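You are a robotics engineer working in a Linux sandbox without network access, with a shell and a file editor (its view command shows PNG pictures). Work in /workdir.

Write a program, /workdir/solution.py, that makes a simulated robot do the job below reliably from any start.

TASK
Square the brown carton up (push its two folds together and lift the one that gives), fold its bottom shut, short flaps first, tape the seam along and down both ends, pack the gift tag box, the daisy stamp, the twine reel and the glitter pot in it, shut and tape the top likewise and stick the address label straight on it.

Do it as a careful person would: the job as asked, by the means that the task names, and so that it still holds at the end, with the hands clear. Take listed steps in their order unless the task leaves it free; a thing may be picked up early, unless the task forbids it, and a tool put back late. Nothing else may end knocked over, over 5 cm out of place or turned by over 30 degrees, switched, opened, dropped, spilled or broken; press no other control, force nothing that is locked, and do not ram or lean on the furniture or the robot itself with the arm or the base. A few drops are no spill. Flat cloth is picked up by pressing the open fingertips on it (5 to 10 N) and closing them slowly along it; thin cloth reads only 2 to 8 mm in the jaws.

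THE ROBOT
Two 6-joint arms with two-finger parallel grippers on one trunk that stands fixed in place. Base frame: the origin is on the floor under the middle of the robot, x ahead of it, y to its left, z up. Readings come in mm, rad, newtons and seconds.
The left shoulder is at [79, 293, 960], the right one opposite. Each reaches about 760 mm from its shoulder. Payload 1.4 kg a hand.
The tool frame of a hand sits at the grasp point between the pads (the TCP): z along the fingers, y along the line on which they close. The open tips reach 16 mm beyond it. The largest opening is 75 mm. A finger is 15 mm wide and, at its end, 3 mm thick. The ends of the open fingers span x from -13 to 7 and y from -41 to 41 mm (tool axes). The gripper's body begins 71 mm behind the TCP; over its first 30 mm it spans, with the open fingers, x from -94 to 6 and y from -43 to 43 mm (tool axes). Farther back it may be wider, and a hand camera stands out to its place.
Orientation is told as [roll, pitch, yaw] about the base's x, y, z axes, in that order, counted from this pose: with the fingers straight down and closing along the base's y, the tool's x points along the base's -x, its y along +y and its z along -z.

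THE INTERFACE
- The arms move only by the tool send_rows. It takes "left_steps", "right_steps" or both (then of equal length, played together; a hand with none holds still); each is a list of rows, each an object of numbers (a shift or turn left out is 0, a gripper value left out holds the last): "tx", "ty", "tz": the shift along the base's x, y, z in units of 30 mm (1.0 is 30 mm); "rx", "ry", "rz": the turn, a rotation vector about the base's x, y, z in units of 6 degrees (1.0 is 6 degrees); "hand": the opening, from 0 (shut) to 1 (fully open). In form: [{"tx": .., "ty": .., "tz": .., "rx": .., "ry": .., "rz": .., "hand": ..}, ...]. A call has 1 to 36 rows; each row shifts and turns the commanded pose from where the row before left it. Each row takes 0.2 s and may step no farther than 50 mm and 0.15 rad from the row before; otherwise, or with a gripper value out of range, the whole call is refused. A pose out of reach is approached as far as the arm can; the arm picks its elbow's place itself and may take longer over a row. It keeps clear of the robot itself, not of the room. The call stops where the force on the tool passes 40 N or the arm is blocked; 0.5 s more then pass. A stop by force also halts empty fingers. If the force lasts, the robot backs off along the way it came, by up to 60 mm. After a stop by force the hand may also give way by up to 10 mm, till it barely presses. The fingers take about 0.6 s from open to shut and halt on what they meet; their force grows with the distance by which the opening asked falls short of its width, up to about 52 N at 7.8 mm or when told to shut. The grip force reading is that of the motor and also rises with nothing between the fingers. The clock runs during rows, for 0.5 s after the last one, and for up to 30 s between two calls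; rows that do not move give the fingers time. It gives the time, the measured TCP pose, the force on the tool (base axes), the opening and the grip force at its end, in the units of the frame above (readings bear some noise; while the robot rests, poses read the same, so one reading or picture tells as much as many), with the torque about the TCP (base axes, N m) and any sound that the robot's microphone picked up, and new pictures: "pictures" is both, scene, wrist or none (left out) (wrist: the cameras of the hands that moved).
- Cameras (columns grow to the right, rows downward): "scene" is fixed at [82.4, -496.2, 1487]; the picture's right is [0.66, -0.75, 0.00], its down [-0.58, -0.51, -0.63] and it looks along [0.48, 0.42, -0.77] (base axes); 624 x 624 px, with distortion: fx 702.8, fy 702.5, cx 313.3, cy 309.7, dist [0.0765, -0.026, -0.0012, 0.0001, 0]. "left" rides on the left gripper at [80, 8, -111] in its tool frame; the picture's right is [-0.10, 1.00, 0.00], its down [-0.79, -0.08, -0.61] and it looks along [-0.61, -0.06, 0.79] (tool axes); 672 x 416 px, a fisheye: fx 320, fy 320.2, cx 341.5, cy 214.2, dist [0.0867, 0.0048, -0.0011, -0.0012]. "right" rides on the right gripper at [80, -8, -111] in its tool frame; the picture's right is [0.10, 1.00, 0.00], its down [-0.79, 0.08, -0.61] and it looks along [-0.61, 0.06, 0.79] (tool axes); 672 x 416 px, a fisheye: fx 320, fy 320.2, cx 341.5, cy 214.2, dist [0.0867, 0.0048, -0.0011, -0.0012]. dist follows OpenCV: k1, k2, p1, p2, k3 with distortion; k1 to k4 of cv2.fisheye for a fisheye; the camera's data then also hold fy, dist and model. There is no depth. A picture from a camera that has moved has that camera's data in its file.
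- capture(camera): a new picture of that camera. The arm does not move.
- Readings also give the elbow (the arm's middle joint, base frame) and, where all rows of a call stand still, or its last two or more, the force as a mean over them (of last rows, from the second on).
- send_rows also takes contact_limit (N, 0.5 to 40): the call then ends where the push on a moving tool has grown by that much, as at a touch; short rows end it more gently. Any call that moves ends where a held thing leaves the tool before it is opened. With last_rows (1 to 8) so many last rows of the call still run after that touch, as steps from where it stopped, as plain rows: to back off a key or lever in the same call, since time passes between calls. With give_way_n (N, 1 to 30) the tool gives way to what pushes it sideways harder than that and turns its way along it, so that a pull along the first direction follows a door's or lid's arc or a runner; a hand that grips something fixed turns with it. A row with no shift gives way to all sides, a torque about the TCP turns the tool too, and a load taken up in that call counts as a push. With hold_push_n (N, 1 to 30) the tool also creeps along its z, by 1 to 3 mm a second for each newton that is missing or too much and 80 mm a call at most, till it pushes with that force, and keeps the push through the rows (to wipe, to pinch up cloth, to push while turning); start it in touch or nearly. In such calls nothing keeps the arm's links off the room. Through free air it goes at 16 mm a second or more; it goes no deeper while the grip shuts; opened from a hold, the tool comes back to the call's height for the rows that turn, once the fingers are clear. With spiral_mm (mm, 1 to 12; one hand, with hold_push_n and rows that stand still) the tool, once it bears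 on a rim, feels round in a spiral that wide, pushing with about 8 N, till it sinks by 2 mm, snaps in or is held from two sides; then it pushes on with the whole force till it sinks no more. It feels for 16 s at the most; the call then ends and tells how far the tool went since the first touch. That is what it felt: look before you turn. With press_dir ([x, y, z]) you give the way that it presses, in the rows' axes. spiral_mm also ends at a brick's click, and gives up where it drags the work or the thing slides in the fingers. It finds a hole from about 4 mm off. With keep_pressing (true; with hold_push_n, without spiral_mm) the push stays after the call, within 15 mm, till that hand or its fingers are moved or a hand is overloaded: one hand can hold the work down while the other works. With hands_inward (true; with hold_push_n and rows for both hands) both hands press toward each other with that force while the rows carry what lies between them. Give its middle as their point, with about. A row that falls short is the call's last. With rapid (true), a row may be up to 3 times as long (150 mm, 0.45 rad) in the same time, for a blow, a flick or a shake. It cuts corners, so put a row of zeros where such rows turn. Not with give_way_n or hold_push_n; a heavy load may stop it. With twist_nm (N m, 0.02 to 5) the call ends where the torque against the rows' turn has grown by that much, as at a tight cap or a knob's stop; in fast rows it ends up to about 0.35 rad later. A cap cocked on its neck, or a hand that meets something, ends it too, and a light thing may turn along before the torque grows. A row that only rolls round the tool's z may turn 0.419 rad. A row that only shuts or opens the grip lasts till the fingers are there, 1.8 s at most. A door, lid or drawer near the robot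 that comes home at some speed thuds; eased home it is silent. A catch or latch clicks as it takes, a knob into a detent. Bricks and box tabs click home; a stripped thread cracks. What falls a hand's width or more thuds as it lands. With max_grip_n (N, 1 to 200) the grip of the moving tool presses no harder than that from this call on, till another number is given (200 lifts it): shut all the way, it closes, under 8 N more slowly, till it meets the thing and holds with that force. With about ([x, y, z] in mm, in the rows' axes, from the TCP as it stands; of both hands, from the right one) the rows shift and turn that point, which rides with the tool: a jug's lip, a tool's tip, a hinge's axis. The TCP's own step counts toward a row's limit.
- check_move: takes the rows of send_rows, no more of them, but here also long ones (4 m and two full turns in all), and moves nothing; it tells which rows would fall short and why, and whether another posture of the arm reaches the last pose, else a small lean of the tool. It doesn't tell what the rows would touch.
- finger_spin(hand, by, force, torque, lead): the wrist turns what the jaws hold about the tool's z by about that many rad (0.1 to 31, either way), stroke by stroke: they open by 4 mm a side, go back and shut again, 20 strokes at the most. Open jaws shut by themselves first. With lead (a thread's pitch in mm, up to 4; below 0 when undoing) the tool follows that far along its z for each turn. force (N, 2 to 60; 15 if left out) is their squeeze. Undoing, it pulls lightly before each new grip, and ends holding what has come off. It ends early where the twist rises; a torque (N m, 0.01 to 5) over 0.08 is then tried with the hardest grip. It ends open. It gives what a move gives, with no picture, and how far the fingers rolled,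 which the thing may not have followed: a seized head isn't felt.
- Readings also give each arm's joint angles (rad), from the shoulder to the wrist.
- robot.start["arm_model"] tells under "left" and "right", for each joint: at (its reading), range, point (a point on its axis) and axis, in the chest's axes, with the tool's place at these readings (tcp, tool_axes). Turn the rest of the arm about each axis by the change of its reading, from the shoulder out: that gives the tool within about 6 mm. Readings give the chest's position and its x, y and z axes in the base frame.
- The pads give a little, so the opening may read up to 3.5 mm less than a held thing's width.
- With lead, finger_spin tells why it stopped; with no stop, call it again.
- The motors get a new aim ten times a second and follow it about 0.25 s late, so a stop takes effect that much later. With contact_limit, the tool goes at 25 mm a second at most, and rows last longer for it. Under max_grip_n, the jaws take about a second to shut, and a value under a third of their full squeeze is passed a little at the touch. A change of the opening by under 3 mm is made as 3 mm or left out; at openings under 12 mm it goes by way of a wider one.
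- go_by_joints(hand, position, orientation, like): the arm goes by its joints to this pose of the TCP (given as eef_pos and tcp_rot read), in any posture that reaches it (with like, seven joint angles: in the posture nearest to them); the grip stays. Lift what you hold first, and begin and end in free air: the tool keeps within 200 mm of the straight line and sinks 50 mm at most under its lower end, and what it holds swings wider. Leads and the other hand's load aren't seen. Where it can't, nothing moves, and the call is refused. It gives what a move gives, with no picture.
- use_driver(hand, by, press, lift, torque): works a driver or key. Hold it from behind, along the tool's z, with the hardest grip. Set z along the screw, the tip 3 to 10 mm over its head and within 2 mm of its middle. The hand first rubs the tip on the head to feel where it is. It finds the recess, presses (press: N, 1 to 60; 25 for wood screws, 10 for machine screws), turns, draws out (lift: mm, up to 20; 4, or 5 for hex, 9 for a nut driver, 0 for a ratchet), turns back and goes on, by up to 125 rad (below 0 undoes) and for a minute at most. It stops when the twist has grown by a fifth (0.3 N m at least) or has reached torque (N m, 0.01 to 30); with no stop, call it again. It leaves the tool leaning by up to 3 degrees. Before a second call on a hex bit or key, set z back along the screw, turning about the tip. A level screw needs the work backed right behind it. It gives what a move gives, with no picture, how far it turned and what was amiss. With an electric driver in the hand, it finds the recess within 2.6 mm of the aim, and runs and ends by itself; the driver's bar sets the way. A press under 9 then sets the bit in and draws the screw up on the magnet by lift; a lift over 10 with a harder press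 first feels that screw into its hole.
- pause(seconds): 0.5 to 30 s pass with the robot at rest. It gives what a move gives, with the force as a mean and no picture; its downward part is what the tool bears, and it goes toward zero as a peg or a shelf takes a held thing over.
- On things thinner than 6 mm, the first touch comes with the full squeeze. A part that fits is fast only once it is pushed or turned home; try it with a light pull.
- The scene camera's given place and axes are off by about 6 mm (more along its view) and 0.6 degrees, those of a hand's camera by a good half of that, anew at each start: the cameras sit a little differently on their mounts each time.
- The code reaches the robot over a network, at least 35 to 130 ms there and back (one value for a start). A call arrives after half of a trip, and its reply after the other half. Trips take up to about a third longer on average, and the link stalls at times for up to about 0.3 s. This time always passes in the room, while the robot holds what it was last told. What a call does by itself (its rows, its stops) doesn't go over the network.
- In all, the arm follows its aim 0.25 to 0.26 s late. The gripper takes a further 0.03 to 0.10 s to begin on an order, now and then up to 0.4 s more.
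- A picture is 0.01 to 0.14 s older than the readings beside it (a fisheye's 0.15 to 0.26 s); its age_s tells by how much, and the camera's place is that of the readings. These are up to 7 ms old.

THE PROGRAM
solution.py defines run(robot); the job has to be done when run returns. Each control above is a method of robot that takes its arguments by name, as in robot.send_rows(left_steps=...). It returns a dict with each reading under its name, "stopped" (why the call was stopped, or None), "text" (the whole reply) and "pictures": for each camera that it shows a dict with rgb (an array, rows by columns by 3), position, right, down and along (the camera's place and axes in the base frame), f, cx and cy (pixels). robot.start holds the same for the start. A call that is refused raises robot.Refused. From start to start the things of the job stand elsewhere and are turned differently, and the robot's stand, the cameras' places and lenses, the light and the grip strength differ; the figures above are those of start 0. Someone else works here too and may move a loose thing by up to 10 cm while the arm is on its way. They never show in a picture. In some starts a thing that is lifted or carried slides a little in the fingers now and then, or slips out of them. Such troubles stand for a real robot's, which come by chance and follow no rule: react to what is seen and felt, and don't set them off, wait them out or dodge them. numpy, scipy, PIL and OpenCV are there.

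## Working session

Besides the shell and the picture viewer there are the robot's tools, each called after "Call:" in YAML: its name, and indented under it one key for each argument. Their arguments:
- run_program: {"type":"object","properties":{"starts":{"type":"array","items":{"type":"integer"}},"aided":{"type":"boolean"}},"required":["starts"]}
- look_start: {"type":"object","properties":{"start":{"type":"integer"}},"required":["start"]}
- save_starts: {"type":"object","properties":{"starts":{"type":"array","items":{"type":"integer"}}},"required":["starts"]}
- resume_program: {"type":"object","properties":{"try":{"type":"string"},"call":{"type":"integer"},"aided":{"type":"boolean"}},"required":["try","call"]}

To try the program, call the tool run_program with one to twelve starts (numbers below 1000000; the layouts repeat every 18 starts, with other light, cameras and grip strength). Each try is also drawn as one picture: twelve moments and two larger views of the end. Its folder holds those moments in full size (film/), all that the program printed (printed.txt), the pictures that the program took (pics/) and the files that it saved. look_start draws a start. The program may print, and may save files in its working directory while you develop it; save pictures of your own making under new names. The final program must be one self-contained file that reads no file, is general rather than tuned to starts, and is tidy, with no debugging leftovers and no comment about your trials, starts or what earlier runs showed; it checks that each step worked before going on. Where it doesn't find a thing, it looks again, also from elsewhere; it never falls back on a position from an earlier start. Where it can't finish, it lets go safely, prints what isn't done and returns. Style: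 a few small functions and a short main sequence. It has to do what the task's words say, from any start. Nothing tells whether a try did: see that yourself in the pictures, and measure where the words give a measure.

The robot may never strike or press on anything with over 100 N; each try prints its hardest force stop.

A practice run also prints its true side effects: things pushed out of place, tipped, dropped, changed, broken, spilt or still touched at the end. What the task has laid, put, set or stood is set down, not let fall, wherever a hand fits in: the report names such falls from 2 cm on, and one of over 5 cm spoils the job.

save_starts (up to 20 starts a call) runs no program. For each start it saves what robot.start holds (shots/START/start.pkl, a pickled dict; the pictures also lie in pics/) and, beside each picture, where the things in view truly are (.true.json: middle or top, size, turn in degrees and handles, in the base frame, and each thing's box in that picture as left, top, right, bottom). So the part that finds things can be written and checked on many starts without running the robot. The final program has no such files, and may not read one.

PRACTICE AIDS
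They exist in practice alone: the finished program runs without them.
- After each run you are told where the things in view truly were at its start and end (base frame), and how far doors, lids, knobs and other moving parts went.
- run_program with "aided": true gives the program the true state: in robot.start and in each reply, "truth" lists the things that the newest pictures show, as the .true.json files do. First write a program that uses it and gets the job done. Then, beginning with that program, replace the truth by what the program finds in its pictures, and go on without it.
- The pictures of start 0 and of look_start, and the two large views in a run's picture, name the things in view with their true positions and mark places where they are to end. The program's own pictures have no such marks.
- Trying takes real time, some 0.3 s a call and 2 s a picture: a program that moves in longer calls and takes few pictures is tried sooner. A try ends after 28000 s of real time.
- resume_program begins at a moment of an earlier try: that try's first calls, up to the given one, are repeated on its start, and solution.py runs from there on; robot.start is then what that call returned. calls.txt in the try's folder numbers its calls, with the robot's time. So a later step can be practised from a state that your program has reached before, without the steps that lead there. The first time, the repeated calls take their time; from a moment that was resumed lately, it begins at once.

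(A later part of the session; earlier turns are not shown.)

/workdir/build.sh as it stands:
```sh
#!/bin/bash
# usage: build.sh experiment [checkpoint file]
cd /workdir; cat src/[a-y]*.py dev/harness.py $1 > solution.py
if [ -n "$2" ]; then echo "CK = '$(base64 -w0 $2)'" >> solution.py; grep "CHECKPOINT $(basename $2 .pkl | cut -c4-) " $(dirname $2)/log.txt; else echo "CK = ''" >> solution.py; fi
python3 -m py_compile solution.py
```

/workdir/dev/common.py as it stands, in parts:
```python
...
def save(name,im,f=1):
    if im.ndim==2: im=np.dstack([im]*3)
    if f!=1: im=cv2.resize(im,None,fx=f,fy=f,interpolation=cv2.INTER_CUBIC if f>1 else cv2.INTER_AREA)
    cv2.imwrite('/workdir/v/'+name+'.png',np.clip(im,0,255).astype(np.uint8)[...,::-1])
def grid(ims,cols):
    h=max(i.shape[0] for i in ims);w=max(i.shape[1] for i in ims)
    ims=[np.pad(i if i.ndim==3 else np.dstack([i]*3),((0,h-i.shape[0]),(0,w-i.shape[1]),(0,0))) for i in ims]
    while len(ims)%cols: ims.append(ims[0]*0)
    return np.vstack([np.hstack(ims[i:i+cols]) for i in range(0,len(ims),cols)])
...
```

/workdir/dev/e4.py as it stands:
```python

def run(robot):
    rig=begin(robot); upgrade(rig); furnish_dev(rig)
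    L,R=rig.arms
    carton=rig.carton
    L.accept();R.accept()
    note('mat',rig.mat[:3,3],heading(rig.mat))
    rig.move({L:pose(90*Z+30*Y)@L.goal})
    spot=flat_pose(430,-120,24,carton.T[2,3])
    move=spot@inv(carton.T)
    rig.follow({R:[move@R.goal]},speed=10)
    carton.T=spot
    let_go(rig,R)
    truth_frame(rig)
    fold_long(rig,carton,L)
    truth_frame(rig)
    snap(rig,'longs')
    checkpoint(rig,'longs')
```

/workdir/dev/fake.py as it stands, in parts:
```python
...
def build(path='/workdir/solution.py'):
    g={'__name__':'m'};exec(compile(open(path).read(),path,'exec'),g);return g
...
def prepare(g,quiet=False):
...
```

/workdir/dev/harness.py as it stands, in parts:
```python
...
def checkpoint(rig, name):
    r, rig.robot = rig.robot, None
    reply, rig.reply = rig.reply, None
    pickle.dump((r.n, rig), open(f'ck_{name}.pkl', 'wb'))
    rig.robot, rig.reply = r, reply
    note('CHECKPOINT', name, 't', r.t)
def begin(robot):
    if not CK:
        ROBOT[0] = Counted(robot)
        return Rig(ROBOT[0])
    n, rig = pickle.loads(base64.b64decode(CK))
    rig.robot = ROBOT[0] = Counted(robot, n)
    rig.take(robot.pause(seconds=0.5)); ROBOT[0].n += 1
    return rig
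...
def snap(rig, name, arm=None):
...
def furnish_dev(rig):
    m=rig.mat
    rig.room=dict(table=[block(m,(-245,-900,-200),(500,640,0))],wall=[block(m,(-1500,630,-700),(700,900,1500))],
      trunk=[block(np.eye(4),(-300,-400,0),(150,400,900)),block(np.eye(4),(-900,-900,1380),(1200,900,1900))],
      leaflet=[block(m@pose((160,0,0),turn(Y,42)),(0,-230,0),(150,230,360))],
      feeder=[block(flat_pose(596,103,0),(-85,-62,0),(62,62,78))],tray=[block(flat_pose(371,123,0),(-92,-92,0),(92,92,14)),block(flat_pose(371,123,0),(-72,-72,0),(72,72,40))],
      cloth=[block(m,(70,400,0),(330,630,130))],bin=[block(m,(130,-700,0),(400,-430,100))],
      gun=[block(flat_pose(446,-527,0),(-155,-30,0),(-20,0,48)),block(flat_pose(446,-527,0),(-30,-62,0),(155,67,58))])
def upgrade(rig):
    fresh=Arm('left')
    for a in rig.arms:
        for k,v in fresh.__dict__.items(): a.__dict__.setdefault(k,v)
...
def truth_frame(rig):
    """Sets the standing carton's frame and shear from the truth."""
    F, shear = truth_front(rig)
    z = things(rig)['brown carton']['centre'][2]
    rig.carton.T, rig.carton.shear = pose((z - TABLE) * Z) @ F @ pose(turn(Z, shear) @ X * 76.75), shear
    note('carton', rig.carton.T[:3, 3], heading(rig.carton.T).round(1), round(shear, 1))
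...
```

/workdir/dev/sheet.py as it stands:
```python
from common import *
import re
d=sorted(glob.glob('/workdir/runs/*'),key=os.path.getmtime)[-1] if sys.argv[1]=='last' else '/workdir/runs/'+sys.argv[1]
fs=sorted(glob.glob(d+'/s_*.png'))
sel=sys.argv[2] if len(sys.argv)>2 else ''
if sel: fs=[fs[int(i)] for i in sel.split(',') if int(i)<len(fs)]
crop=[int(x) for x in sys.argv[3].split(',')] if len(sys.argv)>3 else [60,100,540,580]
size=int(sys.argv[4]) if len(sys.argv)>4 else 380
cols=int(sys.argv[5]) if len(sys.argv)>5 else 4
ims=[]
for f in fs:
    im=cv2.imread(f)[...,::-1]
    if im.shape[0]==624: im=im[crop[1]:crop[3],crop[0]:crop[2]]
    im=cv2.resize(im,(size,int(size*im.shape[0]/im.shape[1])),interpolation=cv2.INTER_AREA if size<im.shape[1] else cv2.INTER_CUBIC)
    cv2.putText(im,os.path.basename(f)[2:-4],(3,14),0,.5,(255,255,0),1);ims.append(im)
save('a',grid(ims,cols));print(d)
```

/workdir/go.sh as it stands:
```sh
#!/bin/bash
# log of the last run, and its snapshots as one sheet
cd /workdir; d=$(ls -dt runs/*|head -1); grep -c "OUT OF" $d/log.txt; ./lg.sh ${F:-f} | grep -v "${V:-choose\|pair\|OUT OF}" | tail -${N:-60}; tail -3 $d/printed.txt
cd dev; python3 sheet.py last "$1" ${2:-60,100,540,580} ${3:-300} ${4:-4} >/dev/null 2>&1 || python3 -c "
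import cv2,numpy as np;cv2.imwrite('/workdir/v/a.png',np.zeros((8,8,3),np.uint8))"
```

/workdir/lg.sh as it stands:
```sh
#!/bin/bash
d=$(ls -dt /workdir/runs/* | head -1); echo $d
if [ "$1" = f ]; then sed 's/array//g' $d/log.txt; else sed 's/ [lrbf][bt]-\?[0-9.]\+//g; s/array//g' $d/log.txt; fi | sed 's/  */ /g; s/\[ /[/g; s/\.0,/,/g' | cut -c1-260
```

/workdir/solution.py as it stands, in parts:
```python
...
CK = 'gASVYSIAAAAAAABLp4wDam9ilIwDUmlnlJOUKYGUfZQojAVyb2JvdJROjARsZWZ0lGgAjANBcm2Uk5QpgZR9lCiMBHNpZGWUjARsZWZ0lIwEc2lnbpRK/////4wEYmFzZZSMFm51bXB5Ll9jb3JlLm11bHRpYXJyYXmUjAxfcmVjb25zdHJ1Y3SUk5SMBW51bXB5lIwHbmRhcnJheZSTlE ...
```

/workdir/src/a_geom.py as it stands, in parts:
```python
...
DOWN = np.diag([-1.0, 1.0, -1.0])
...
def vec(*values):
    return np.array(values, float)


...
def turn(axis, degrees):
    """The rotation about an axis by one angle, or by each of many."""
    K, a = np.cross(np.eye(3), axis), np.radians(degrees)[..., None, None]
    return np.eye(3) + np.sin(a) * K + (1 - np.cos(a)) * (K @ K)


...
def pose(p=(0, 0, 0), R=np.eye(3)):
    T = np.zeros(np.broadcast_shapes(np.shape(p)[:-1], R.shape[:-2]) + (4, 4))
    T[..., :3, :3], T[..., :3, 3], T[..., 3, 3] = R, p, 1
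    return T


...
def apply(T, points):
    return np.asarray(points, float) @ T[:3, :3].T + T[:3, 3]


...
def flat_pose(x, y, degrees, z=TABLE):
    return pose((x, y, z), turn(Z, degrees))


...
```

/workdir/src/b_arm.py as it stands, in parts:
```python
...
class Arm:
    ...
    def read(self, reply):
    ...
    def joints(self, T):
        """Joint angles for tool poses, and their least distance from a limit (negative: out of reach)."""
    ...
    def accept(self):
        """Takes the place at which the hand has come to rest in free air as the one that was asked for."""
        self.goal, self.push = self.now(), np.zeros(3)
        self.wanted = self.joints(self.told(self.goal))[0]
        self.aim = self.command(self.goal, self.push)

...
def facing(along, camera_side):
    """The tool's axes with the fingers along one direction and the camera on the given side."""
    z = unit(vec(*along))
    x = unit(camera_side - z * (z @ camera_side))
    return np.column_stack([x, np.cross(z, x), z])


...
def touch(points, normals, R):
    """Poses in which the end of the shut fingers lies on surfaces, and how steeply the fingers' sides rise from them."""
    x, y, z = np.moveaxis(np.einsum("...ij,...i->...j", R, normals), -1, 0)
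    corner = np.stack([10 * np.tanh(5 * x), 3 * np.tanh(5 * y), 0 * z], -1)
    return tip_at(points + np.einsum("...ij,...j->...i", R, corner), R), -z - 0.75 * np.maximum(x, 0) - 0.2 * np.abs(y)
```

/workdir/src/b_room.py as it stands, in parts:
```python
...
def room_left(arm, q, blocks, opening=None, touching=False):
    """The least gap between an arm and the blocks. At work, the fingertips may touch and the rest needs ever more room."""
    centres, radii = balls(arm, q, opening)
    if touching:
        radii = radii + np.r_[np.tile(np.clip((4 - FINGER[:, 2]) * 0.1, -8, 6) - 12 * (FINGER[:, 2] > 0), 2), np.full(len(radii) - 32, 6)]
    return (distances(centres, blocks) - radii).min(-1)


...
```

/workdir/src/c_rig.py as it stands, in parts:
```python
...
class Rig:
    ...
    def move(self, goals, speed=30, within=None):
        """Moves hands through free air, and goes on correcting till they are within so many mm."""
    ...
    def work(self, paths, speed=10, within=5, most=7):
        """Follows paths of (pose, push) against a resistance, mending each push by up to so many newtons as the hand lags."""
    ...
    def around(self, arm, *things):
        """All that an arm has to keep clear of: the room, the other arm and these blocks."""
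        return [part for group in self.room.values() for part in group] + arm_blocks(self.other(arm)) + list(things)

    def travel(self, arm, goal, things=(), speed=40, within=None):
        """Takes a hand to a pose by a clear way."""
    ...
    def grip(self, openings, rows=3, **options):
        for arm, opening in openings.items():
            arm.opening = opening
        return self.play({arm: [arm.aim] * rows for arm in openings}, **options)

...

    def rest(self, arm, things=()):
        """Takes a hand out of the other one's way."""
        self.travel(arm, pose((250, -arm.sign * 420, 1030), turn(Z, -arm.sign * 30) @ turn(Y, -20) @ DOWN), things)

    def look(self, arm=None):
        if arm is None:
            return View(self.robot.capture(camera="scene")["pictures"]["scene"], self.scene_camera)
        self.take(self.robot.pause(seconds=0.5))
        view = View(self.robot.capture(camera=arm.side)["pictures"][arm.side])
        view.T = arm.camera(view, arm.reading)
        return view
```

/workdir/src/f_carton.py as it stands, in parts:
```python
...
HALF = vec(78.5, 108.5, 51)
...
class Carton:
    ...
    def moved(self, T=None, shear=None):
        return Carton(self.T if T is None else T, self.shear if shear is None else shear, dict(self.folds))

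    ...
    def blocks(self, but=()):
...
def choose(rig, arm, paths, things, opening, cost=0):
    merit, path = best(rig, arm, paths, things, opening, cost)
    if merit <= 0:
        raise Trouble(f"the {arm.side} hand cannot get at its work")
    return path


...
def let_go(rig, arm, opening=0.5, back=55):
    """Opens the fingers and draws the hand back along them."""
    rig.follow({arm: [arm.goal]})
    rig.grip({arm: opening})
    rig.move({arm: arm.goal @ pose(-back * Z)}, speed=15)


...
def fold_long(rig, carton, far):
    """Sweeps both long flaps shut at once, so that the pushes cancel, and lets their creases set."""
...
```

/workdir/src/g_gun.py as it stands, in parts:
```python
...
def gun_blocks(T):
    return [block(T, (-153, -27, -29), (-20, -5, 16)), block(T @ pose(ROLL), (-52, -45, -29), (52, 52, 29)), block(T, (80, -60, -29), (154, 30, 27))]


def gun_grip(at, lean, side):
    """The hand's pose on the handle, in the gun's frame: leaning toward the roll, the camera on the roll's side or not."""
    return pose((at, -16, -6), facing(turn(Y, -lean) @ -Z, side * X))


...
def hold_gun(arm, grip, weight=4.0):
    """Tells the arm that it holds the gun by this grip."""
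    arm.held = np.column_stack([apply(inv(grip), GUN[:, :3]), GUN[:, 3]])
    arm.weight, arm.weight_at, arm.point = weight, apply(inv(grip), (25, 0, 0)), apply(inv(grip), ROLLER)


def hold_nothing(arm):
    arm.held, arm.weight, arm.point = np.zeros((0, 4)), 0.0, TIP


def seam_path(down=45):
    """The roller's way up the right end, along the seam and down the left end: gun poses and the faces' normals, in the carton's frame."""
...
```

```bash
cd /workdir; sed -i 's/spot=flat_pose(430,-120,24,/spot=flat_pose(380,-135,20,/' dev/e4.py; ./build.sh dev/e4.py runs/049_start16/ck_shorts.pkl; cd dev; python3 fake.py
```

```text
[167] CHECKPOINT shorts t 253.3
mat [ 453.8 -194.9  740. ] 0.1044377889317934
OUT OF REACH right -0.1370291251829454 [ 344.9 -230.8 1020. ] [ 0.2  0.2 -0.1  1.6  0.4 -1.8]
choose left 172 of 7968 mark 6.0 cost 0.0 along [ -5.1 -94.  -33.8] cam [-99.8   3.6   5. ]
choose right 924 of 7968 mark 6.9 cost 0.0 along [ 75.2   9.2 -65.3] cam [-34.6  89.8 -27.3]
OUT OF REACH right -0.10113727048269316 [ 338.8 -233.2 1022.1] [ 0.2  0.1 -0.1  1.6  0.3 -1.7]
robot time 43.500000000000014 cpu 2.2098958492279053 bad 3
```

Call:
resume_program:
  try: "runs/049_start16"
  call: 167
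  aided: true

```text
start 16: the program ran to its end; ended at 304 s after 34 calls; force stops 0; side effects: carton front bottom is still touched; picture: runs/050_start16/film.png
truly, at the start (base frame, mm): brown carton middle [425.0, -140.0, 742.0], turned -90.0 degrees; gift tag box middle [422.0, 160.0, 758.0], turned -90.0 degrees; brown carton inside top [380.0, -140.0, 818.0], turned -90.0 degrees; daisy stamp middle [338.0, 83.0, 756.0], turned -90.0 degrees; twine reel middle [338.0, 167.0, 761.0], turned -90.0 degrees; glitter pot middle [422.0, 75.0, 761.0], turned -90.0 degrees; address label middle [579.0, 105.0, 815.0], turned -90.0 degrees; brown carton left bottom flap middle [340.0, -110.0, 748.0], turned to 0.0 degrees (shut 90.0, open 0.0); brown carton front bottom flap middle [336.0, -140.0, 742.0], turned to 0.0 degrees (shut 90.0, open 0.0); picking tray middle [380.0, 125.0, 746.0], turned -90.0 degrees; brown carton left wall middle [425.0, -110.0, 748.0], turned to 2.0 degrees (shut 90.0, open 0.0); brown carton back bottom flap middle [336.0, -290.0, 751.0], turned to 0.0 degrees (shut 90.0, open 0.0); brown carton left top flap middle [510.0, -110.0, 748.0], turned to 0.0 degrees (shut 90.0, open 0.0); brown carton back wall middle [425.0, -290.0, 751.0], turned to 178.0 degrees (shut 90.0, open 0.0); brown carton front top flap middle [514.0, -140.0, 742.0], turned to 0.0 degrees (shut 90.0, open 0.0); brown carton right bottom flap middle [340.0, -320.0, 744.0], turned to -0.0 degrees (shut 90.0, open 0.0)
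truly, at the end (base frame, mm): brown carton middle [441.0, -190.0, 925.0], turned 146.0 degrees; gift tag box middle [422.0, 160.0, 758.0], turned -90.0 degrees; brown carton inside top [383.0, -253.0, 950.0], turned 146.0 degrees; daisy stamp middle [338.0, 83.0, 756.0], turned -90.0 degrees; twine reel middle [338.0, 167.0, 761.0], turned -90.0 degrees; glitter pot middle [422.0, 75.0, 761.0], turned -90.0 degrees; address label middle [579.0, 105.0, 815.0], turned -90.0 degrees; brown carton front bottom flap middle [394.0, -191.0, 1000.0], turned to 14.5 degrees (shut 90.0, open 0.0); brown carton right bottom flap middle [330.0, -218.0, 922.0], turned to 88.2 degrees (shut 90.0, open 0.0); brown carton right wall middle [325.0, -203.0, 863.0], turned to 89.9 degrees (shut 90.0, open 0.0); brown carton back bottom flap middle [326.0, -315.0, 974.0], turned to 1.0 degrees (shut 90.0, open 0.0); brown carton left bottom flap middle [431.0, -287.0, 986.0], turned to 84.5 degrees (shut 90.0, open 0.0); brown carton front top flap middle [483.0, -197.0, 847.0], turned to 1.5 degrees (shut 90.0, open 0.0); brown carton back wall middle [368.0, -322.0, 896.0], turned to 90.1 degrees (shut 90.0, open 0.0); brown carton left wall middle [484.0, -309.0, 959.0], turned to 89.9 degrees (shut 90.0, open 0.0); brown carton right top flap middle [366.0, -209.0, 789.0], turned to 0.9 degrees (shut 90.0, open 0.0)
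truly, parts that move: brown carton left bottom flap turns from 90 (shut) to 0 (open) degrees: 0 at the start, 0 to 142.6 on the way, 84.5 at the end; brown carton front bottom flap turns from 90 (shut) to 0 (open) degrees: 0 at the start, -0.5 to 29.8 on the way, 14.5 at the end; brown carton left wall turns from 90 (shut) to 0 (open) degrees: 2 at the start, 2 to 92.4 on the way, 89.9 at the end; brown carton back bottom flap turns from 90 (shut) to 0 (open) degrees: 0 at the start, -0.5 to 1 on the way, 1 at the end; brown carton left top flap turns from 90 (shut) to 0 (open) degrees: 0 at the start, -1.4 to 0 on the way, -1.2 at the end; brown carton back wall turns from 90 (shut) to 0 (open) degrees: 178 at the start, 87.6 to 178 on the way, 90.1 at the end; brown carton front top flap turns from 90 (shut) to 0 (open) degrees: 0 at the start, -3.7 to 5.7 on the way, 1.5 at the end; brown carton right bottom flap turns from 90 (shut) to 0 (open) degrees: -0 at the start, -0.1 to 147.9 on the way, 88.2 at the end
```

```bash
cd /workdir; ./go.sh "" 60,100,540,580 400 2
```

```text
1
/workdir/runs/050_start16
[168] mat [453.8 -194.9 740. ] 0.1044377889317934
[174] carton [351.6 -137.2 866. ] 19.0 -2.5
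[183] [403, -189, 923.0] 146.0 102 rb88 fb14 lb85 lw92 l [-0.1 1. 1.4] [-0.1 0.8 1. ] r [-4.7 -4.4 -2.8] [-1.2 -1.7 0. ]
[186] [417, -193, 920.0] 146.0 100 rb88 fb14 lb85 lw92 l [4.2 2. 1.7] [-0.1 1.3 1.1] r [-2.6 -0. 1.2] [-1. -1.4 0.8]
[187] [428, -194, 917.0] 147.0 98 rb88 fb15 lb85 lw92 l [-3.6 -3.1 4.8] [0.3 1.7 0.4] r [2.5 1.6 2.6] [-1.9 -1.5 0.7]
[189] [442, -193, 909.0] 147.0 95 fb18 rb88 lb85 lw92 l [-1.7 -1.3 4.3] [-0.2 1.2 0.6] r [3.4 -0. 4.1] [-1.7 -1.6 0.3]
[191] [452, -191, 901.0] 147.0 92 fb22 rb88 lb85 lw92 l [-2. -1.5 3.1] [-0.2 1.2 0.8] r [2.8 -0. 2.7] [-1.8 -2. 0.2]
[193] [462, -189, 899.0] 146.0 91 fb26 rb88 lb85 lw91 l [-2.3 -1.9 4.6] [-0.1 1.2 0.7] r [-2.2 -1.3 -6.1] [-1.9 -2.3 -1.4]
[196] [471, -184, 899.0] 145.0 90 rb88 fb30 lb85 ft6 lw90 l [-7.7 -4.4 2.5] [-1. 1.1 1.3] r [-7.8 -4.9 -14.5] [-1.3 -2.4 -7.4]
[198] folded ([471, -183, 899.0], 145, 90) rb88 fb30 bb1 lb85 ft6 rt1 rw90 bw90 lw90 | L [380.9 -133.8 925.1] [4.4 -0.4 -0.4] R [347.1 -137.7 941.3] [-3.3 1.2 14.7]
[200] carton [389. -255.6 925. ] -124.0 -0.1
[201] longs ([441, -190, 925.0], 146, 101) fb14 rb88 bb1 lb84 ft2 rt1 rw90 bw90 lw90 | L [403.5 -127.9 975.5] [-8.4 3.9 -0.9] R [311.1 -151.3 973.5] [1.1 -1.9 -2.2]
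[201] CHECKPOINT longs t 303.6
```

View /workdir/v/a.png

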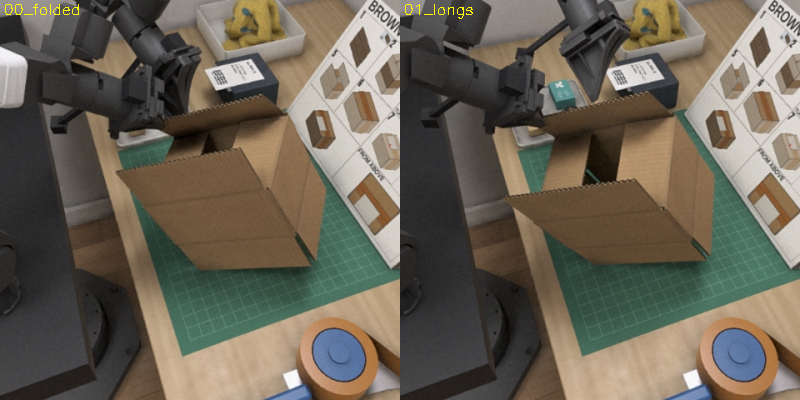

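```bash
cd /workdir; sed -n 1,16p runs/050_start16/trace.txt | cut -c1-230; grep "choose\|OUT" runs/050_start16/log.txt; ls runs/050_start16/film; cd dev; python3 - <<'E'
from common import *
fs=sorted(glob.glob('/workdir/runs/050_start16/film/*'))
ims=[cv2.resize(cv2.imread(f)[...,::-1],(400,400)) for f in fs[:6]]
save('a',grid(ims,3))
E
```

```text
169 t=256.1 send_rows [('left_steps', 4)] stopped=None L [354.4, -50.1, 1047.2] F[-5.1, 3.6, -4.3] w0.0 
170 t=257.7 send_rows [('right_steps', 5)] stopped=None R [312.2, -213.2, 968.4] F[-2.4, 1.9, 13.3] w2.6 
171 t=258.6 send_rows [('right_steps', 1)] stopped=None R [312.2, -213.2, 968.3] F[-5.0, 2.4, 12.3] w2.6 
172 t=260.1 send_rows [('right_steps', 3)] stopped=None R [328.2, -225.4, 950.2] F[0.4, 1.4, 1.2] w37.7 
173 t=261.5 send_rows [('right_steps', 4)] stopped=None R [333.3, -239.8, 983.0] F[-2.2, 0.2, -2.9] w37.7 right hand out of reach, approached as far as the arm can: row 4 (row 4: joint 4 at its end (1 is at the shoulder); short by
174 t=261.5 capture [('camera', 'scene')] stopped=None  
175 t=264.6 send_rows [('left_steps', 3), ('right_steps', 3)] stopped=None L [354.8, -50.0, 1047.7] F[-4.3, 1.4, -2.7] w0.0 R [333.7, -239.8, 983.1] F[-1.1, 1.1, 0.3] w2.6 
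176 t=269.3 send_rows [('left_steps', 19)] stopped=None L [459.1, -92.9, 1006.0] F[-3.5, 2.6, 1.7] w0.0 
177 t=270.3 send_rows [('left_steps', 1)] stopped=None L [458.1, -92.1, 1001.0] F[-8.2, 3.0, 0.5] w0.0 
178 t=276.7 send_rows [('right_steps', 28)] stopped=None R [255.1, -173.7, 981.6] F[-0.8, 2.3, 4.2] w2.6 
179 t=277.6 send_rows [('right_steps', 1)] stopped=None R [256.1, -170.4, 978.1] F[1.4, -0.4, 3.2] w2.6 
180 t=278.5 send_rows [('right_steps', 1)] stopped=None R [256.3, -167.9, 979.2] F[0.8, -1.8, 1.2] w2.6 
181 t=279.8 send_rows [('left_steps', 3), ('right_steps', 3)] stopped=None L [441.4, -99.6, 981.4] F[1.3, 0.6, -0.7] w0.0 R [277.4, -154.4, 968.5] F[-2.2, 2.6, 4.7] w2.6 
182 t=280.6 send_rows [('left_steps', 1), ('right_steps', 1)] stopped=None L [442.1, -100.0, 983.9] F[5.8, -2.5, -1.3] w0.0 R [277.7, -155.4, 967.4] F[-0.7, 1.8, 4.0] w2.6 
183 t=281.5 send_rows [('left_steps', 1), ('right_steps', 1)] stopped=None L [442.1, -99.4, 986.1] F[0.3, -1.0, -0.5] w0.0 R [277.2, -158.8, 965.6] F[0.3, 2.4, 2.5] w2.6 
184 t=282.8 send_rows [('left_steps', 3), ('right_steps', 3)] stopped=None L [410.1, -110.0, 987.1] F[8.6, -4.6, -0.2] w0.0 R [290.7, -159.3, 962.9] F[-4.0, -0.4, -0.4] w2.6 
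[172] OUT OF REACH right -0.1345992066146917 [ 344.8 -230.8 1019.4] [ 0.2  0.2 -0.1  1.6  0.4 -1.8]
[174] choose left 224 of 7968 mark 6.2 cost 0.0 along [ -5.8 -93.5 -35. ] cam [-97.3  13.1 -18.9]
[174] choose right 648 of 7968 mark 6.6 cost 0.0 along [ 76.6   0.  -64.3] cam [-55.7  50.  -66.3]
00_168s.png
01_177s.png
02_203s.png
03_214s.png
04_226s.png
05_251s.png
06_253s.png
07_277s.png
08_291s.png
09_301s.png
10_304s.png
11_304s.png
```

View /workdir/v/a.png

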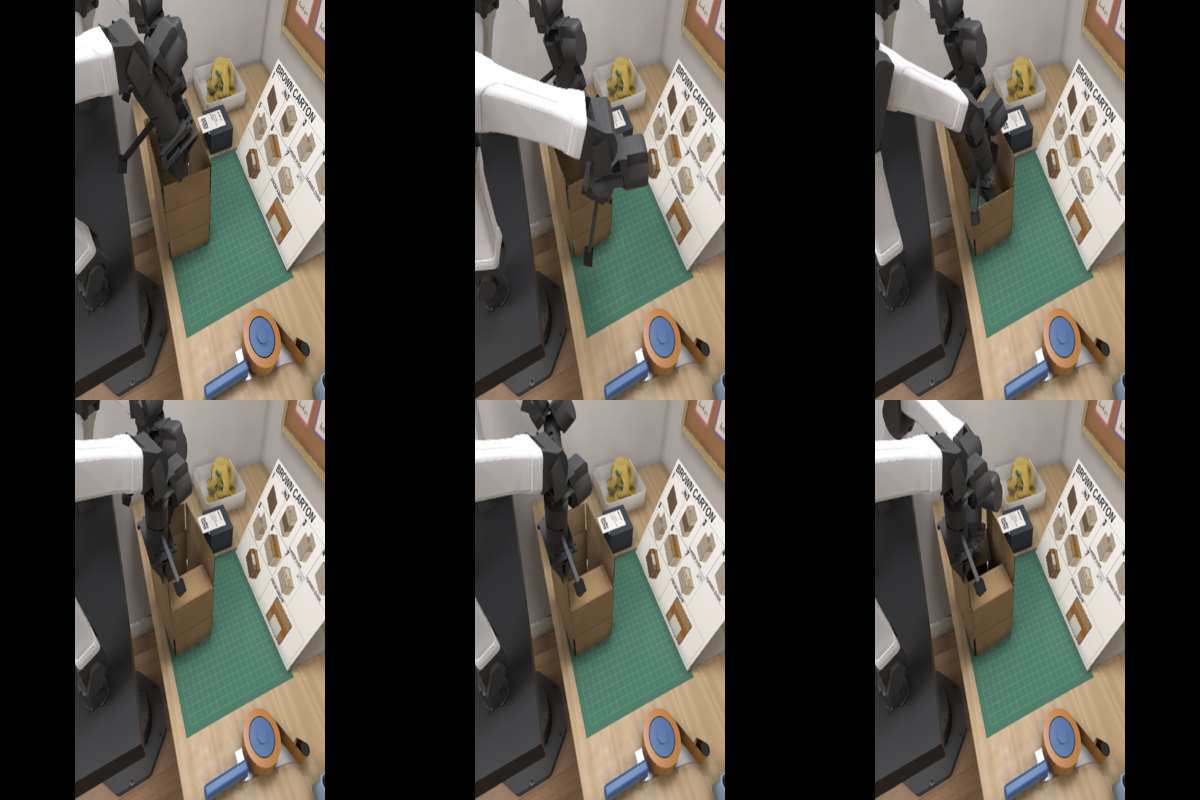

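```bash
cd /workdir; cat > dev/e4.py <<'E'

def run(robot):
    rig=begin(robot); upgrade(rig); furnish_dev(rig)
    L,R=rig.arms
    carton=rig.carton
    rig.move({L:pose(90*Z+30*Y)@L.goal})
    let_go(rig,R)
    truth_frame(rig)
    fold_long(rig,carton,L)
    truth_frame(rig)
    snap(rig,'longs')
    checkpoint(rig,'longs')
E
./build.sh dev/e4.py runs/049_start16/ck_shorts.pkl; cd dev; python3 fake.py
```

```text
[167] CHECKPOINT shorts t 253.3
choose left 107 of 7968 mark 3.8 cost 0.2 along [-10.1 -88.7 -45.1] cam [-99.5   8.8   5. ]
choose right 1151 of 7968 mark 7.2 cost 0.0 along [ 69.9  28.7 -65.5] cam [ 32.3 -94.4  -6.9]
robot time 36.29999999999999 cpu 2.0975356101989746 bad 0
```

Call:
resume_program:
  try: "runs/049_start16"
  call: 167
  aided: true

```text
start 16: the program ran to its end; ended at 294 s after 27 calls; force stops 0; side effects: none; picture: runs/051_start16/film.png
truly, at the start (base frame, mm): brown carton middle [425.0, -140.0, 742.0], turned -90.0 degrees; gift tag box middle [422.0, 160.0, 758.0], turned -90.0 degrees; brown carton inside top [380.0, -140.0, 818.0], turned -90.0 degrees; daisy stamp middle [338.0, 83.0, 756.0], turned -90.0 degrees; twine reel middle [338.0, 167.0, 761.0], turned -90.0 degrees; glitter pot middle [422.0, 75.0, 761.0], turned -90.0 degrees; address label middle [579.0, 105.0, 815.0], turned -90.0 degrees; brown carton left bottom flap middle [340.0, -110.0, 748.0], turned to 0.0 degrees (shut 90.0, open 0.0); brown carton front bottom flap middle [336.0, -140.0, 742.0], turned to 0.0 degrees (shut 90.0, open 0.0); picking tray middle [380.0, 125.0, 746.0], turned -90.0 degrees; brown carton left wall middle [425.0, -110.0, 748.0], turned to 2.0 degrees (shut 90.0, open 0.0); brown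 carton back bottom flap middle [336.0, -290.0, 751.0], turned to 0.0 degrees (shut 90.0, open 0.0); brown carton left top flap middle [510.0, -110.0, 748.0], turned to 0.0 degrees (shut 90.0, open 0.0); brown carton back wall middle [425.0, -290.0, 751.0], turned to 178.0 degrees (shut 90.0, open 0.0); brown carton front top flap middle [514.0, -140.0, 742.0], turned to 0.0 degrees (shut 90.0, open 0.0); brown carton right bottom flap middle [340.0, -320.0, 744.0], turned to -0.0 degrees (shut 90.0, open 0.0)
truly, at the end (base frame, mm): brown carton middle [305.0, -125.0, 866.0], turned -84.0 degrees; gift tag box middle [422.0, 160.0, 758.0], turned -90.0 degrees; brown carton inside top [381.0, -117.0, 911.0], turned -84.0 degrees; twine reel middle [338.0, 167.0, 761.0], turned -90.0 degrees; address label middle [579.0, 105.0, 815.0], turned -90.0 degrees; brown carton back bottom flap middle [428.0, -117.0, 941.0], turned to 52.1 degrees (shut 90.0, open 0.0); brown carton front bottom flap middle [333.0, -122.0, 942.0], turned to 49.2 degrees (shut 90.0, open 0.0); brown carton left bottom flap middle [373.0, -51.0, 914.0], turned to 88.3 degrees (shut 90.0, open 0.0); brown carton right bottom flap middle [389.0, -188.0, 914.0], turned to 88.6 degrees (shut 90.0, open 0.0); brown carton back wall middle [458.0, -114.0, 866.0], turned to 91.7 degrees (shut 90.0, open 0.0); brown carton left wall middle [371.0, -13.0, 866.0], turned to 88.3 degrees (shut 90.0, open 0.0); brown carton right wall middle [392.0, -226.0, 866.0], turned to 88.3 degrees (shut 90.0, open 0.0); brown carton front top flap middle [305.0, -125.0, 778.0], turned to 1.0 degrees (shut 90.0, open 0.0); brown carton back top flap middle [457.0, -114.0, 778.0], turned to 2.1 degrees (shut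 90.0, open 0.0); brown carton left top flap middle [371.0, -12.0, 782.0], turned to -1.2 degrees (shut 90.0, open 0.0); brown carton right top flap middle [392.0, -225.0, 782.0], turned to 1.0 degrees (shut 90.0, open 0.0)
truly, parts that move: brown carton left bottom flap turns from 90 (shut) to 0 (open) degrees: 0 at the start, 0 to 90 on the way, 88.3 at the end; brown carton front bottom flap turns from 90 (shut) to 0 (open) degrees: 0 at the start, -0.5 to 86.1 on the way, 49.2 at the end; brown carton left wall turns from 90 (shut) to 0 (open) degrees: 2 at the start, 2 to 89.4 on the way, 88.3 at the end; brown carton back bottom flap turns from 90 (shut) to 0 (open) degrees: 0 at the start, -0.4 to 90.3 on the way, 52.1 at the end; brown carton left top flap turns from 90 (shut) to 0 (open) degrees: 0 at the start, -1.2 to 0 on the way, -1.2 at the end; brown carton back wall turns from 90 (shut) to 0 (open) degrees: 178 at the start, 90.6 to 178 on the way, 91.7 at the end; brown carton front top flap turns from 90 (shut) to 0 (open) degrees: 0 at the start, -0.7 to 1.2 on the way, 1 at the end; brown carton right bottom flap turns from 90 (shut) to 0 (open) degrees: -0 at the start, -0 to 90 on the way, 88.6 at the end
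```

```bash
cd /workdir; ./go.sh "" 60,100,540,580 300 2
```

```text
0
/workdir/runs/051_start16
[173] carton [355.4 -124.8 866. ] 8.0 -2.6
[178] [289, -130, 867.0] -82.0 90 lb85 rb89 lw87 l [-1.1 0.1 3.1] [0. 0. 0.] r [-0.1 0.9 1.4] [0. 0. 0.]
[179] [292, -127, 866.0] -84.0 90 fb9 bb9 lb85 rb88 lw88 l [-5.8 -3. 0.7] [-3. -0.3 -0.5] r [3.3 -0.6 4.2] [2.6 0.4 -0.5]
[182] [293, -128, 866.0] -84.0 90 fb24 bb23 lb86 rb88 lw89 l [-9.1 -0.4 -0. ] [-6.7 -0.5 -1.3] r [3.4 0. 2.4] [5.2 0.3 -1.1]
[185] [297, -127, 866.0] -84.0 90 fb40 bb56 lb87 rb88 bt4 lw89 l [12.2 2.1 2. ] [-4.9 0.7 -1.7] r [0.5 0.8 1. ] [5.9 0.4 -2. ]
[186] [307, -126, 866.0] -84.0 90 fb47 bb63 lb88 rb88 bt11 lw89 l [-0.7 -0.3 -2.4] [-3.1 1. -2.3] r [-3.3 0.4 -4.4] [5.3 0.4 -2.7]
[188] [307, -126, 866.0] -84.0 90 fb66 bb79 lb89 rb89 bt11 lw89 l [0.7 -0.4 1.5] [-2.2 0.8 -3.2] r [-4.9 -0.3 -4.5] [4.2 0.7 -4.8]
[189] [305, -126, 866.0] -84.0 90 fb86 bb90 lb90 rb90 bt9 lw89 l [0.7 -0.3 1.5] [-1.1 0.9 -3.5] r [-4.8 -1.3 -4.2] [2.7 0.7 -5.7]
[191] folded ([305, -126, 866.0], -84, 90) fb86 bb90 lb90 rb90 bt9 ft1 lt-1 rt1 bw91 lw89 rw89 | L [381. -127.4 922.8] [5.4 -2.5 3. ] R [341.8 -116.9 925.1] [-4.6 -1.9 3.1]
[193] carton [372.5 -121.2 866. ] 6.0 -1.7
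[194] longs ([305, -125, 866.0], -84, 90) bb52 fb49 lb88 rb89 ft1 bt2 lt-1 rt1 bw92 lw88 rw88 | L [411.8 -123.1 975.5] [-7.4 3. -1.9] R [306.4 -121.1 972.5] [1.8 0.1 0.1]
[194] CHECKPOINT longs t 294.0
```

View /workdir/v/a.png

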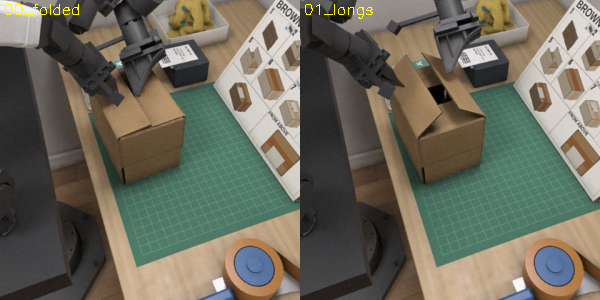

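```bash
cd /workdir; cat >> src/g_gun.py <<'E'


def lift_gun(rig, place, grip, things):
    arm = rig.right
    rig.grip({arm: 0.7})
    rig.travel(arm, pose(60 * Z) @ place @ grip, things + gun_blocks(place))
    rig.move({arm: place @ grip}, speed=15, within=1.5)
    rig.grip({arm: 0}, rows=6)
    hold_gun(arm, grip)
    rig.move({arm: pose(30 * Z) @ place @ grip}, speed=10)


def lay_gun(rig, place, grip):
    arm = rig.right
    rig.move({arm: pose(25 * Z) @ place @ grip}, speed=15)
    rig.move({arm: place @ grip}, speed=6)
    hold_nothing(arm)
    let_go(rig, arm, 0.7, 60)


def hold_seam(rig, carton, y, press):
    """Closes both long flaps with the left hand's open fingers and presses on them."""
    arm, leans = rig.left, np.arange(20, 61, 5.0)
    axes = carton.T[:3, :3] @ turn(X, -leans) @ facing(-Z, Y)
    points = apply(carton.T, [(0, y, HALF[2] + 2 + up) for up in (65, 30, 15, 0)])
    paths = touch(points, Z, axes[:, None])[0]
    shut = carton.moved()
    shut.folds["long", 1, 1] = shut.folds["long", -1, 1] = 90
    plan = choose(rig, arm, paths, shut.blocks(), 1, np.abs(leans - 40) / 5)
    rig.grip({arm: 1})
    rig.travel(arm, plan[0], carton.blocks(), within=2)
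    rig.work({arm: list(zip([*plan[1:], plan[-1]], -vec(2, 6, 10, press)[:, None] * Z))})
    carton.folds = shut.folds
E
cat > dev/e5.py <<'E'

def run(robot):
    rig=begin(robot); upgrade(rig); furnish_dev(rig)
    L,R=rig.arms
    carton=rig.carton
    L.accept();R.accept()
    rig.rest(L,carton.blocks())
    G=flat_pose(446,-527,0,769); del rig.room['gun']
    g1=gun_grip(-70,15,-1)
    lift_gun(rig,G,g1,carton.blocks())
    G2=G@pose((-70,-16,0))@pose((-10,-30,0),turn(Z,55))@pose((70,16,0))
    lay_gun(rig,G2,g1)
    g2=gun_grip(-42,0,1)
    lift_gun(rig,G2,g2,carton.blocks())
    rig.move({R:pose(60*Z)@R.goal})
    truth_frame(rig)
    P,N=seam_path()
    rig.travel(R,pose(40*Z-50*Y)@carton.T@P[0]@g2,carton.blocks())
    snap(rig,'gun')
    snap(rig,'gunR',R)
    checkpoint(rig,'gun')
    hold_seam(rig,carton,20,20)
    truth_frame(rig)
    snap(rig,'held')
    snap(rig,'heldL',L)
    checkpoint(rig,'held')
E
./build.sh dev/e5.py runs/051_start16/ck_longs.pkl; cd dev; python3 fake.py
```

```text
[194] CHECKPOINT longs t 294.0
choose left 7 of 9 mark 6.6 cost 0.0 along [  6.7 -63.9 -76.6] cam [ -8.   76.2 -64.3]
robot time 71.30000000000005 cpu 1.2309472560882568 bad 0
```

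Call:
resume_program:
  try: "runs/051_start16"
  call: 194
  aided: true

```text
start 16: the program crashed; ended at 302 s after 2 calls; force stops 0; side effects: none; picture: runs/052_start16/film.png
truly, at the start (base frame, mm): brown carton middle [425.0, -140.0, 742.0], turned -90.0 degrees; gift tag box middle [422.0, 160.0, 758.0], turned -90.0 degrees; brown carton inside top [380.0, -140.0, 818.0], turned -90.0 degrees; daisy stamp middle [338.0, 83.0, 756.0], turned -90.0 degrees; twine reel middle [338.0, 167.0, 761.0], turned -90.0 degrees; glitter pot middle [422.0, 75.0, 761.0], turned -90.0 degrees; address label middle [579.0, 105.0, 815.0], turned -90.0 degrees; brown carton left bottom flap middle [340.0, -110.0, 748.0], turned to 0.0 degrees (shut 90.0, open 0.0); brown carton front bottom flap middle [336.0, -140.0, 742.0], turned to 0.0 degrees (shut 90.0, open 0.0); picking tray middle [380.0, 125.0, 746.0], turned -90.0 degrees; brown carton left wall middle [425.0, -110.0, 748.0], turned to 2.0 degrees (shut 90.0, open 0.0); brown carton back bottom flap middle [336.0, -290.0, 751.0], turned to 0.0 degrees (shut 90.0, open 0.0); brown carton left top flap middle [510.0, -110.0, 748.0], turned to 0.0 degrees (shut 90.0, open 0.0); brown carton back wall middle [425.0, -290.0, 751.0], turned to 178.0 degrees (shut 90.0, open 0.0); brown carton front top flap middle [514.0, -140.0, 742.0], turned to 0.0 degrees (shut 90.0, open 0.0); brown carton right bottom flap middle [340.0, -320.0, 744.0], turned to -0.0 degrees (shut 90.0, open 0.0)
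truly, at the end (base frame, mm): brown carton middle [305.0, -125.0, 866.0], turned -84.0 degrees; gift tag box middle [422.0, 160.0, 758.0], turned -90.0 degrees; brown carton inside top [381.0, -117.0, 911.0], turned -84.0 degrees; twine reel middle [338.0, 167.0, 761.0], turned -90.0 degrees; address label middle [579.0, 105.0, 815.0], turned -90.0 degrees; brown carton front bottom flap middle [333.0, -122.0, 942.0], turned to 49.2 degrees (shut 90.0, open 0.0); brown carton left bottom flap middle [373.0, -51.0, 914.0], turned to 88.3 degrees (shut 90.0, open 0.0); brown carton right bottom flap middle [389.0, -188.0, 914.0], turned to 88.6 degrees (shut 90.0, open 0.0); brown carton back bottom flap middle [428.0, -117.0, 941.0], turned to 52.1 degrees (shut 90.0, open 0.0); brown carton right wall middle [392.0, -226.0, 866.0], turned to 88.3 degrees (shut 90.0, open 0.0); brown carton left wall middle [371.0, -13.0, 866.0], turned to 88.3 degrees (shut 90.0, open 0.0); brown carton back wall middle [458.0, -114.0, 866.0], turned to 91.7 degrees (shut 90.0, open 0.0); brown carton front top flap middle [305.0, -125.0, 778.0], turned to 1.0 degrees (shut 90.0, open 0.0); brown carton right top flap middle [392.0, -225.0, 782.0], turned to 1.0 degrees (shut 90.0, open 0.0); brown carton left top flap middle [371.0, -12.0, 782.0], turned to -1.2 degrees (shut 90.0, open 0.0); brown carton back top flap middle [457.0, -114.0, 778.0], turned to 2.1 degrees (shut 90.0, open 0.0)
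truly, parts that move: brown carton left bottom flap turns from 90 (shut) to 0 (open) degrees: 0 at the start, 0 to 90 on the way, 88.3 at the end; brown carton front bottom flap turns from 90 (shut) to 0 (open) degrees: 0 at the start, -0.5 to 86.1 on the way, 49.2 at the end; brown carton left wall turns from 90 (shut) to 0 (open) degrees: 2 at the start, 2 to 89.4 on the way, 88.3 at the end; brown carton back bottom flap turns from 90 (shut) to 0 (open) degrees: 0 at the start, -0.4 to 90.3 on the way, 52.1 at the end; brown carton left top flap turns from 90 (shut) to 0 (open) degrees: 0 at the start, -1.2 to 0 on the way, -1.2 at the end; brown carton back wall turns from 90 (shut) to 0 (open) degrees: 178 at the start, 90.6 to 178 on the way, 91.7 at the end; brown carton front top flap turns from 90 (shut) to 0 (open) degrees: 0 at the start, -0.7 to 1.2 on the way, 1 at the end; brown carton right bottom flap turns from 90 (shut) to 0 (open) degrees: -0 at the start, -0 to 90 on the way, 88.6 at the end
Traceback (most recent call last):
  File "solution.py", line 1190, in run
    rig.rest(L,carton.blocks())
    ~~~~~~~~^^^^^^^^^^^^^^^^^^^
  File "solution.py", line 510, in rest
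    self.travel(arm, pose((250, -arm.sign * 420, 1030), turn(Z, -arm.sign * 30) @ turn(Y, -20) @ DOWN), things)
    ~~~~~~~~~~~^^^^^^^^^^^^^^^^^^^^^^^^^^^^^^^^^^^^^^^^^^^^^^^^^^^^^^^^^^^^^^^^^^^^^^^^^^^^^^^^^^^^^^^^^^^^^^^^
  File "solution.py", line 496, in travel
    raise Trouble(f"the {arm.side} arm was stopped on its way: {stopped}")
job.Trouble: the left arm was stopped on its way: stopped in row 27 (left hand): the arm was blocked; the commanded pose is now the measured one
```

```bash
cd /workdir; ./go.sh "" 0,0,624,624 450 2
```

```text
/workdir/runs/052_start16
  File "solution.py", line 496, in travel
    raise Trouble(f"the {arm.side} arm was stopped on its way: {stopped}")
job.Trouble: the left arm was stopped on its way: stopped in row 27 (left hand): the arm was blocked; the commanded pose is now the measured onegrep: runs/052_start16/log.txt: No such file or directory
sed: can't read /workdir/runs/052_start16/log.txt: No such file or directory
```

View /workdir/v/a.png

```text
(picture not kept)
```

```bash
cd /workdir; tail -1 runs/052_start16/trace.txt | cut -c1-300; python3 - <<'E'
s=open('/workdir/src/c_rig.py').read()
a=s.index('    def rest(self');b=s.index('    def look(self')
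s=s[:a]+'''    def rest(self, arm, things=()):
        """Takes a hand out of the way: to the clear place that lies farthest to its own side."""
        poses = np.array([pose(arm.base, turn(Z, -arm.sign * out)) @ pose((220, 0, 70), turn(Y, -20) @ DOWN) for out in range(60, -21, -10)])
        gaps = room_left(arm, arm.joints(poses)[0], self.around(arm, *things))
        self.travel(arm, poses[np.argmax(np.minimum(gaps, 40))], things)

'''+s[b:]
open('/workdir/src/c_rig.py','w').write(s)
E
./build.sh dev/e5.py runs/051_start16/ck_longs.pkl; cat > dev/t31.py <<'E'
from fake import *
g=build();prepare(g,True);globals().update({k:v for k,v in g.items() if not k.startswith('__')})
n,rig=pickle.loads(base64.b64decode(CK));upgrade(rig);furnish_dev(rig);L,R=rig.arms
T=pose((250, 420, 1030), turn(Z, 30) @ turn(Y, -20) @ DOWN)
for k,v in rig.room.items(): print(k,room_left(L,L.joints(T)[0],v))
E
cd dev; python3 t31.py; python3 fake.py
```

```text
196 t=301.5 send_rows [('left_steps', 27)] stopped=stopped in row 27 (left hand): the arm was blocked; the commanded pose is now the measured one L [348.4, 377.6, 1030.8] F[-1.0, -0.9, -0.6] w0.0 the left forearm leant on something, up to 19 N | stops so far: 1 | stopped in row 27 (left hand): the a
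[194] CHECKPOINT longs t 294.0
table 273.7579345703125
wall -52.9873046875
trunk 67.1356201171875
leaflet 591.8284912109375
feeder 410.0008850097656
tray 326.298583984375
cloth 299.07305908203125
bin 950.0
gun 880.4275512695312
choose left 7 of 9 mark 6.6 cost 0.0 along [  6.7 -63.9 -76.6] cam [ -8.   76.2 -64.3]
robot time 69.10000000000004 cpu 1.245276927947998 bad 0
```

Call:
resume_program:
  try: "runs/051_start16"
  call: 194
  aided: true

```text
start 16: the program ran to its end; ended at 368 s after 38 calls; force stops 0; side effects: carton back bottom is still touched; carton front bottom is still touched; order gun is still touched; picture: runs/053_start16/film.png
truly, at the start (base frame, mm): brown carton middle [425.0, -140.0, 742.0], turned -90.0 degrees; gift tag box middle [422.0, 160.0, 758.0], turned -90.0 degrees; brown carton inside top [380.0, -140.0, 818.0], turned -90.0 degrees; daisy stamp middle [338.0, 83.0, 756.0], turned -90.0 degrees; twine reel middle [338.0, 167.0, 761.0], turned -90.0 degrees; glitter pot middle [422.0, 75.0, 761.0], turned -90.0 degrees; address label middle [579.0, 105.0, 815.0], turned -90.0 degrees; brown carton left bottom flap middle [340.0, -110.0, 748.0], turned to 0.0 degrees (shut 90.0, open 0.0); brown carton front bottom flap middle [336.0, -140.0, 742.0], turned to 0.0 degrees (shut 90.0, open 0.0); picking tray middle [380.0, 125.0, 746.0], turned -90.0 degrees; brown carton left wall middle [425.0, -110.0, 748.0], turned to 2.0 degrees (shut 90.0, open 0.0); brown carton back bottom flap middle [336.0, -290.0, 751.0], turned to 0.0 degrees (shut 90.0, open 0.0); brown carton left top flap middle [510.0, -110.0, 748.0], turned to 0.0 degrees (shut 90.0, open 0.0); brown carton back wall middle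 [425.0, -290.0, 751.0], turned to 178.0 degrees (shut 90.0, open 0.0); brown carton front top flap middle [514.0, -140.0, 742.0], turned to 0.0 degrees (shut 90.0, open 0.0); brown carton right bottom flap middle [340.0, -320.0, 744.0], turned to -0.0 degrees (shut 90.0, open 0.0)
truly, at the end (base frame, mm): brown carton middle [306.0, -125.0, 866.0], turned -84.0 degrees; brown carton inside top [382.0, -117.0, 911.0], turned -84.0 degrees; twine reel middle [338.0, 167.0, 761.0], turned -90.0 degrees; address label middle [579.0, 105.0, 815.0], turned -90.0 degrees; brown carton left bottom flap middle [375.0, -51.0, 913.0], turned to 90.0 degrees (shut 90.0, open 0.0); brown carton front bottom flap middle [344.0, -121.0, 917.0], turned to 90.3 degrees (shut 90.0, open 0.0); brown carton back bottom flap middle [421.0, -118.0, 917.0], turned to 90.3 degrees (shut 90.0, open 0.0); blue tape gun middle [405.0, -360.0, 1064.0], turned -55.0 degrees; brown carton right bottom flap middle [391.0, -188.0, 913.0], turned to 90.0 degrees (shut 90.0, open 0.0); brown carton back wall middle [459.0, -114.0, 866.0], turned to 91.7 degrees (shut 90.0, open 0.0); brown carton left wall middle [372.0, -13.0, 866.0], turned to 88.3 degrees (shut 90.0, open 0.0); brown carton right wall middle [393.0, -226.0, 866.0], turned to 88.3 degrees (shut 90.0, open 0.0); brown carton left top flap middle [372.0, -12.0, 781.0], turned to -1.2 degrees (shut 90.0, open 0.0); brown carton front top flap middle [306.0, -125.0, 778.0], turned to -0.1 degrees (shut 90.0, open 0.0); brown carton right top flap middle [393.0, -225.0, 781.0], turned to 1.0 degrees (shut 90.0, open 0.0); label feeder middle [605.0, 105.0, 777.0], turned -90.0 degrees
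truly, parts that move: brown carton left bottom flap turns from 90 (shut) to 0 (open) degrees: 0 at the start, 0 to 90 on the way, 90 at the end; brown carton front bottom flap turns from 90 (shut) to 0 (open) degrees: 0 at the start, 0 to 90.3 on the way, 90.3 at the end; brown carton left wall turns from 90 (shut) to 0 (open) degrees: 2 at the start, 2 to 88.3 on the way, 88.3 at the end; brown carton back bottom flap turns from 90 (shut) to 0 (open) degrees: 0 at the start, 0 to 90.3 on the way, 90.3 at the end; brown carton left top flap turns from 90 (shut) to 0 (open) degrees: 0 at the start, -1.2 to 0 on the way, -1.2 at the end; brown carton back wall turns from 90 (shut) to 0 (open) degrees: 178 at the start, 91.7 to 178 on the way, 91.7 at the end; brown carton front top flap turns from 90 (shut) to 0 (open) degrees: 0 at the start, -0.1 to 1 on the way, -0.1 at the end; brown carton right bottom flap turns from 90 (shut) to 0 (open) degrees: -0 at the start, -0 to 90 on the way, 90 at the end
```

```bash
cd /workdir; ./go.sh "" 0,0,624,624 450 2
```

```text
0
/workdir/runs/053_start16
[217] carton [372.5 -121.2 866. ] 6.0 -1.7
[220] gun ([305, -125, 866.0], -84, 90) rb89 bb52 fb49 lb88 rt1 bt2 ft1 rw88 bw92 lw88 | L [283.5 339.9 1014. ] [1. 0.4 0.6] R [413.7 -339.2 1106.2] [3.1 -1.1 -2. ]
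[222] gunR ([305, -125, 866.0], -84, 90) rb89 bb52 fb49 lb88 rt1 bt2 ft1 lt-1 rw88 bw92 lw88 | L [283.5 339.9 1014. ] [1.3 0.3 0.5] R [413.7 -339.2 1106.2] [2.2 -1.8 -2.2]
[222] CHECKPOINT gun t 353.3
[225] [305, -125, 866.0] -84.0 90 fb55 bb55 lb88 rb89 lw88 l [2.2 -2.2 2. ] [0. 0. -2.]
[226] [305, -125, 866.0] -84.0 90 fb65 bb68 lb89 rb89 bt2 lw88 l [2.9 -3.4 -2.1] [0.2 -0.2 -5.9]
[227] [305, -125, 866.0] -84.0 90 fb89 lb90 bb89 rb90 bt2 lw88 l [0.9 -2.8 -1.4] [0.6 -1. -10.6]
[228] [306, -125, 866.0] -84.0 90 lb90 fb90 bb90 rb90 bt3 lw88 l [1.5 -3.7 0.7] [0.8 -1.6 -21.1]
[229] carton [373.5 -121.2 866. ] 6.0 -1.7
[230] held ([306, -125, 866.0], -84, 90) lb90 fb90 bb90 rb90 lt-1 bt3 ft-0 rt1 bw92 lw88 rw88 | L [369.7 -105.2 924.7] [0.1 -0.8 23.8] R [413.6 -338.4 1104.7] [1.8 -1.3 -2.8]
[232] heldL ([306, -125, 866.0], -84, 90) lb90 fb90 bb90 rb90 lt-1 ft-0 rt1 bw92 lw88 rw88 | L [369.6 -105.2 923.7] [-1.1 0.2 24.6] R [413.6 -338.4 1104.7] [1.6 -0.9 -3.2]
[232] CHECKPOINT held t 367.6
```

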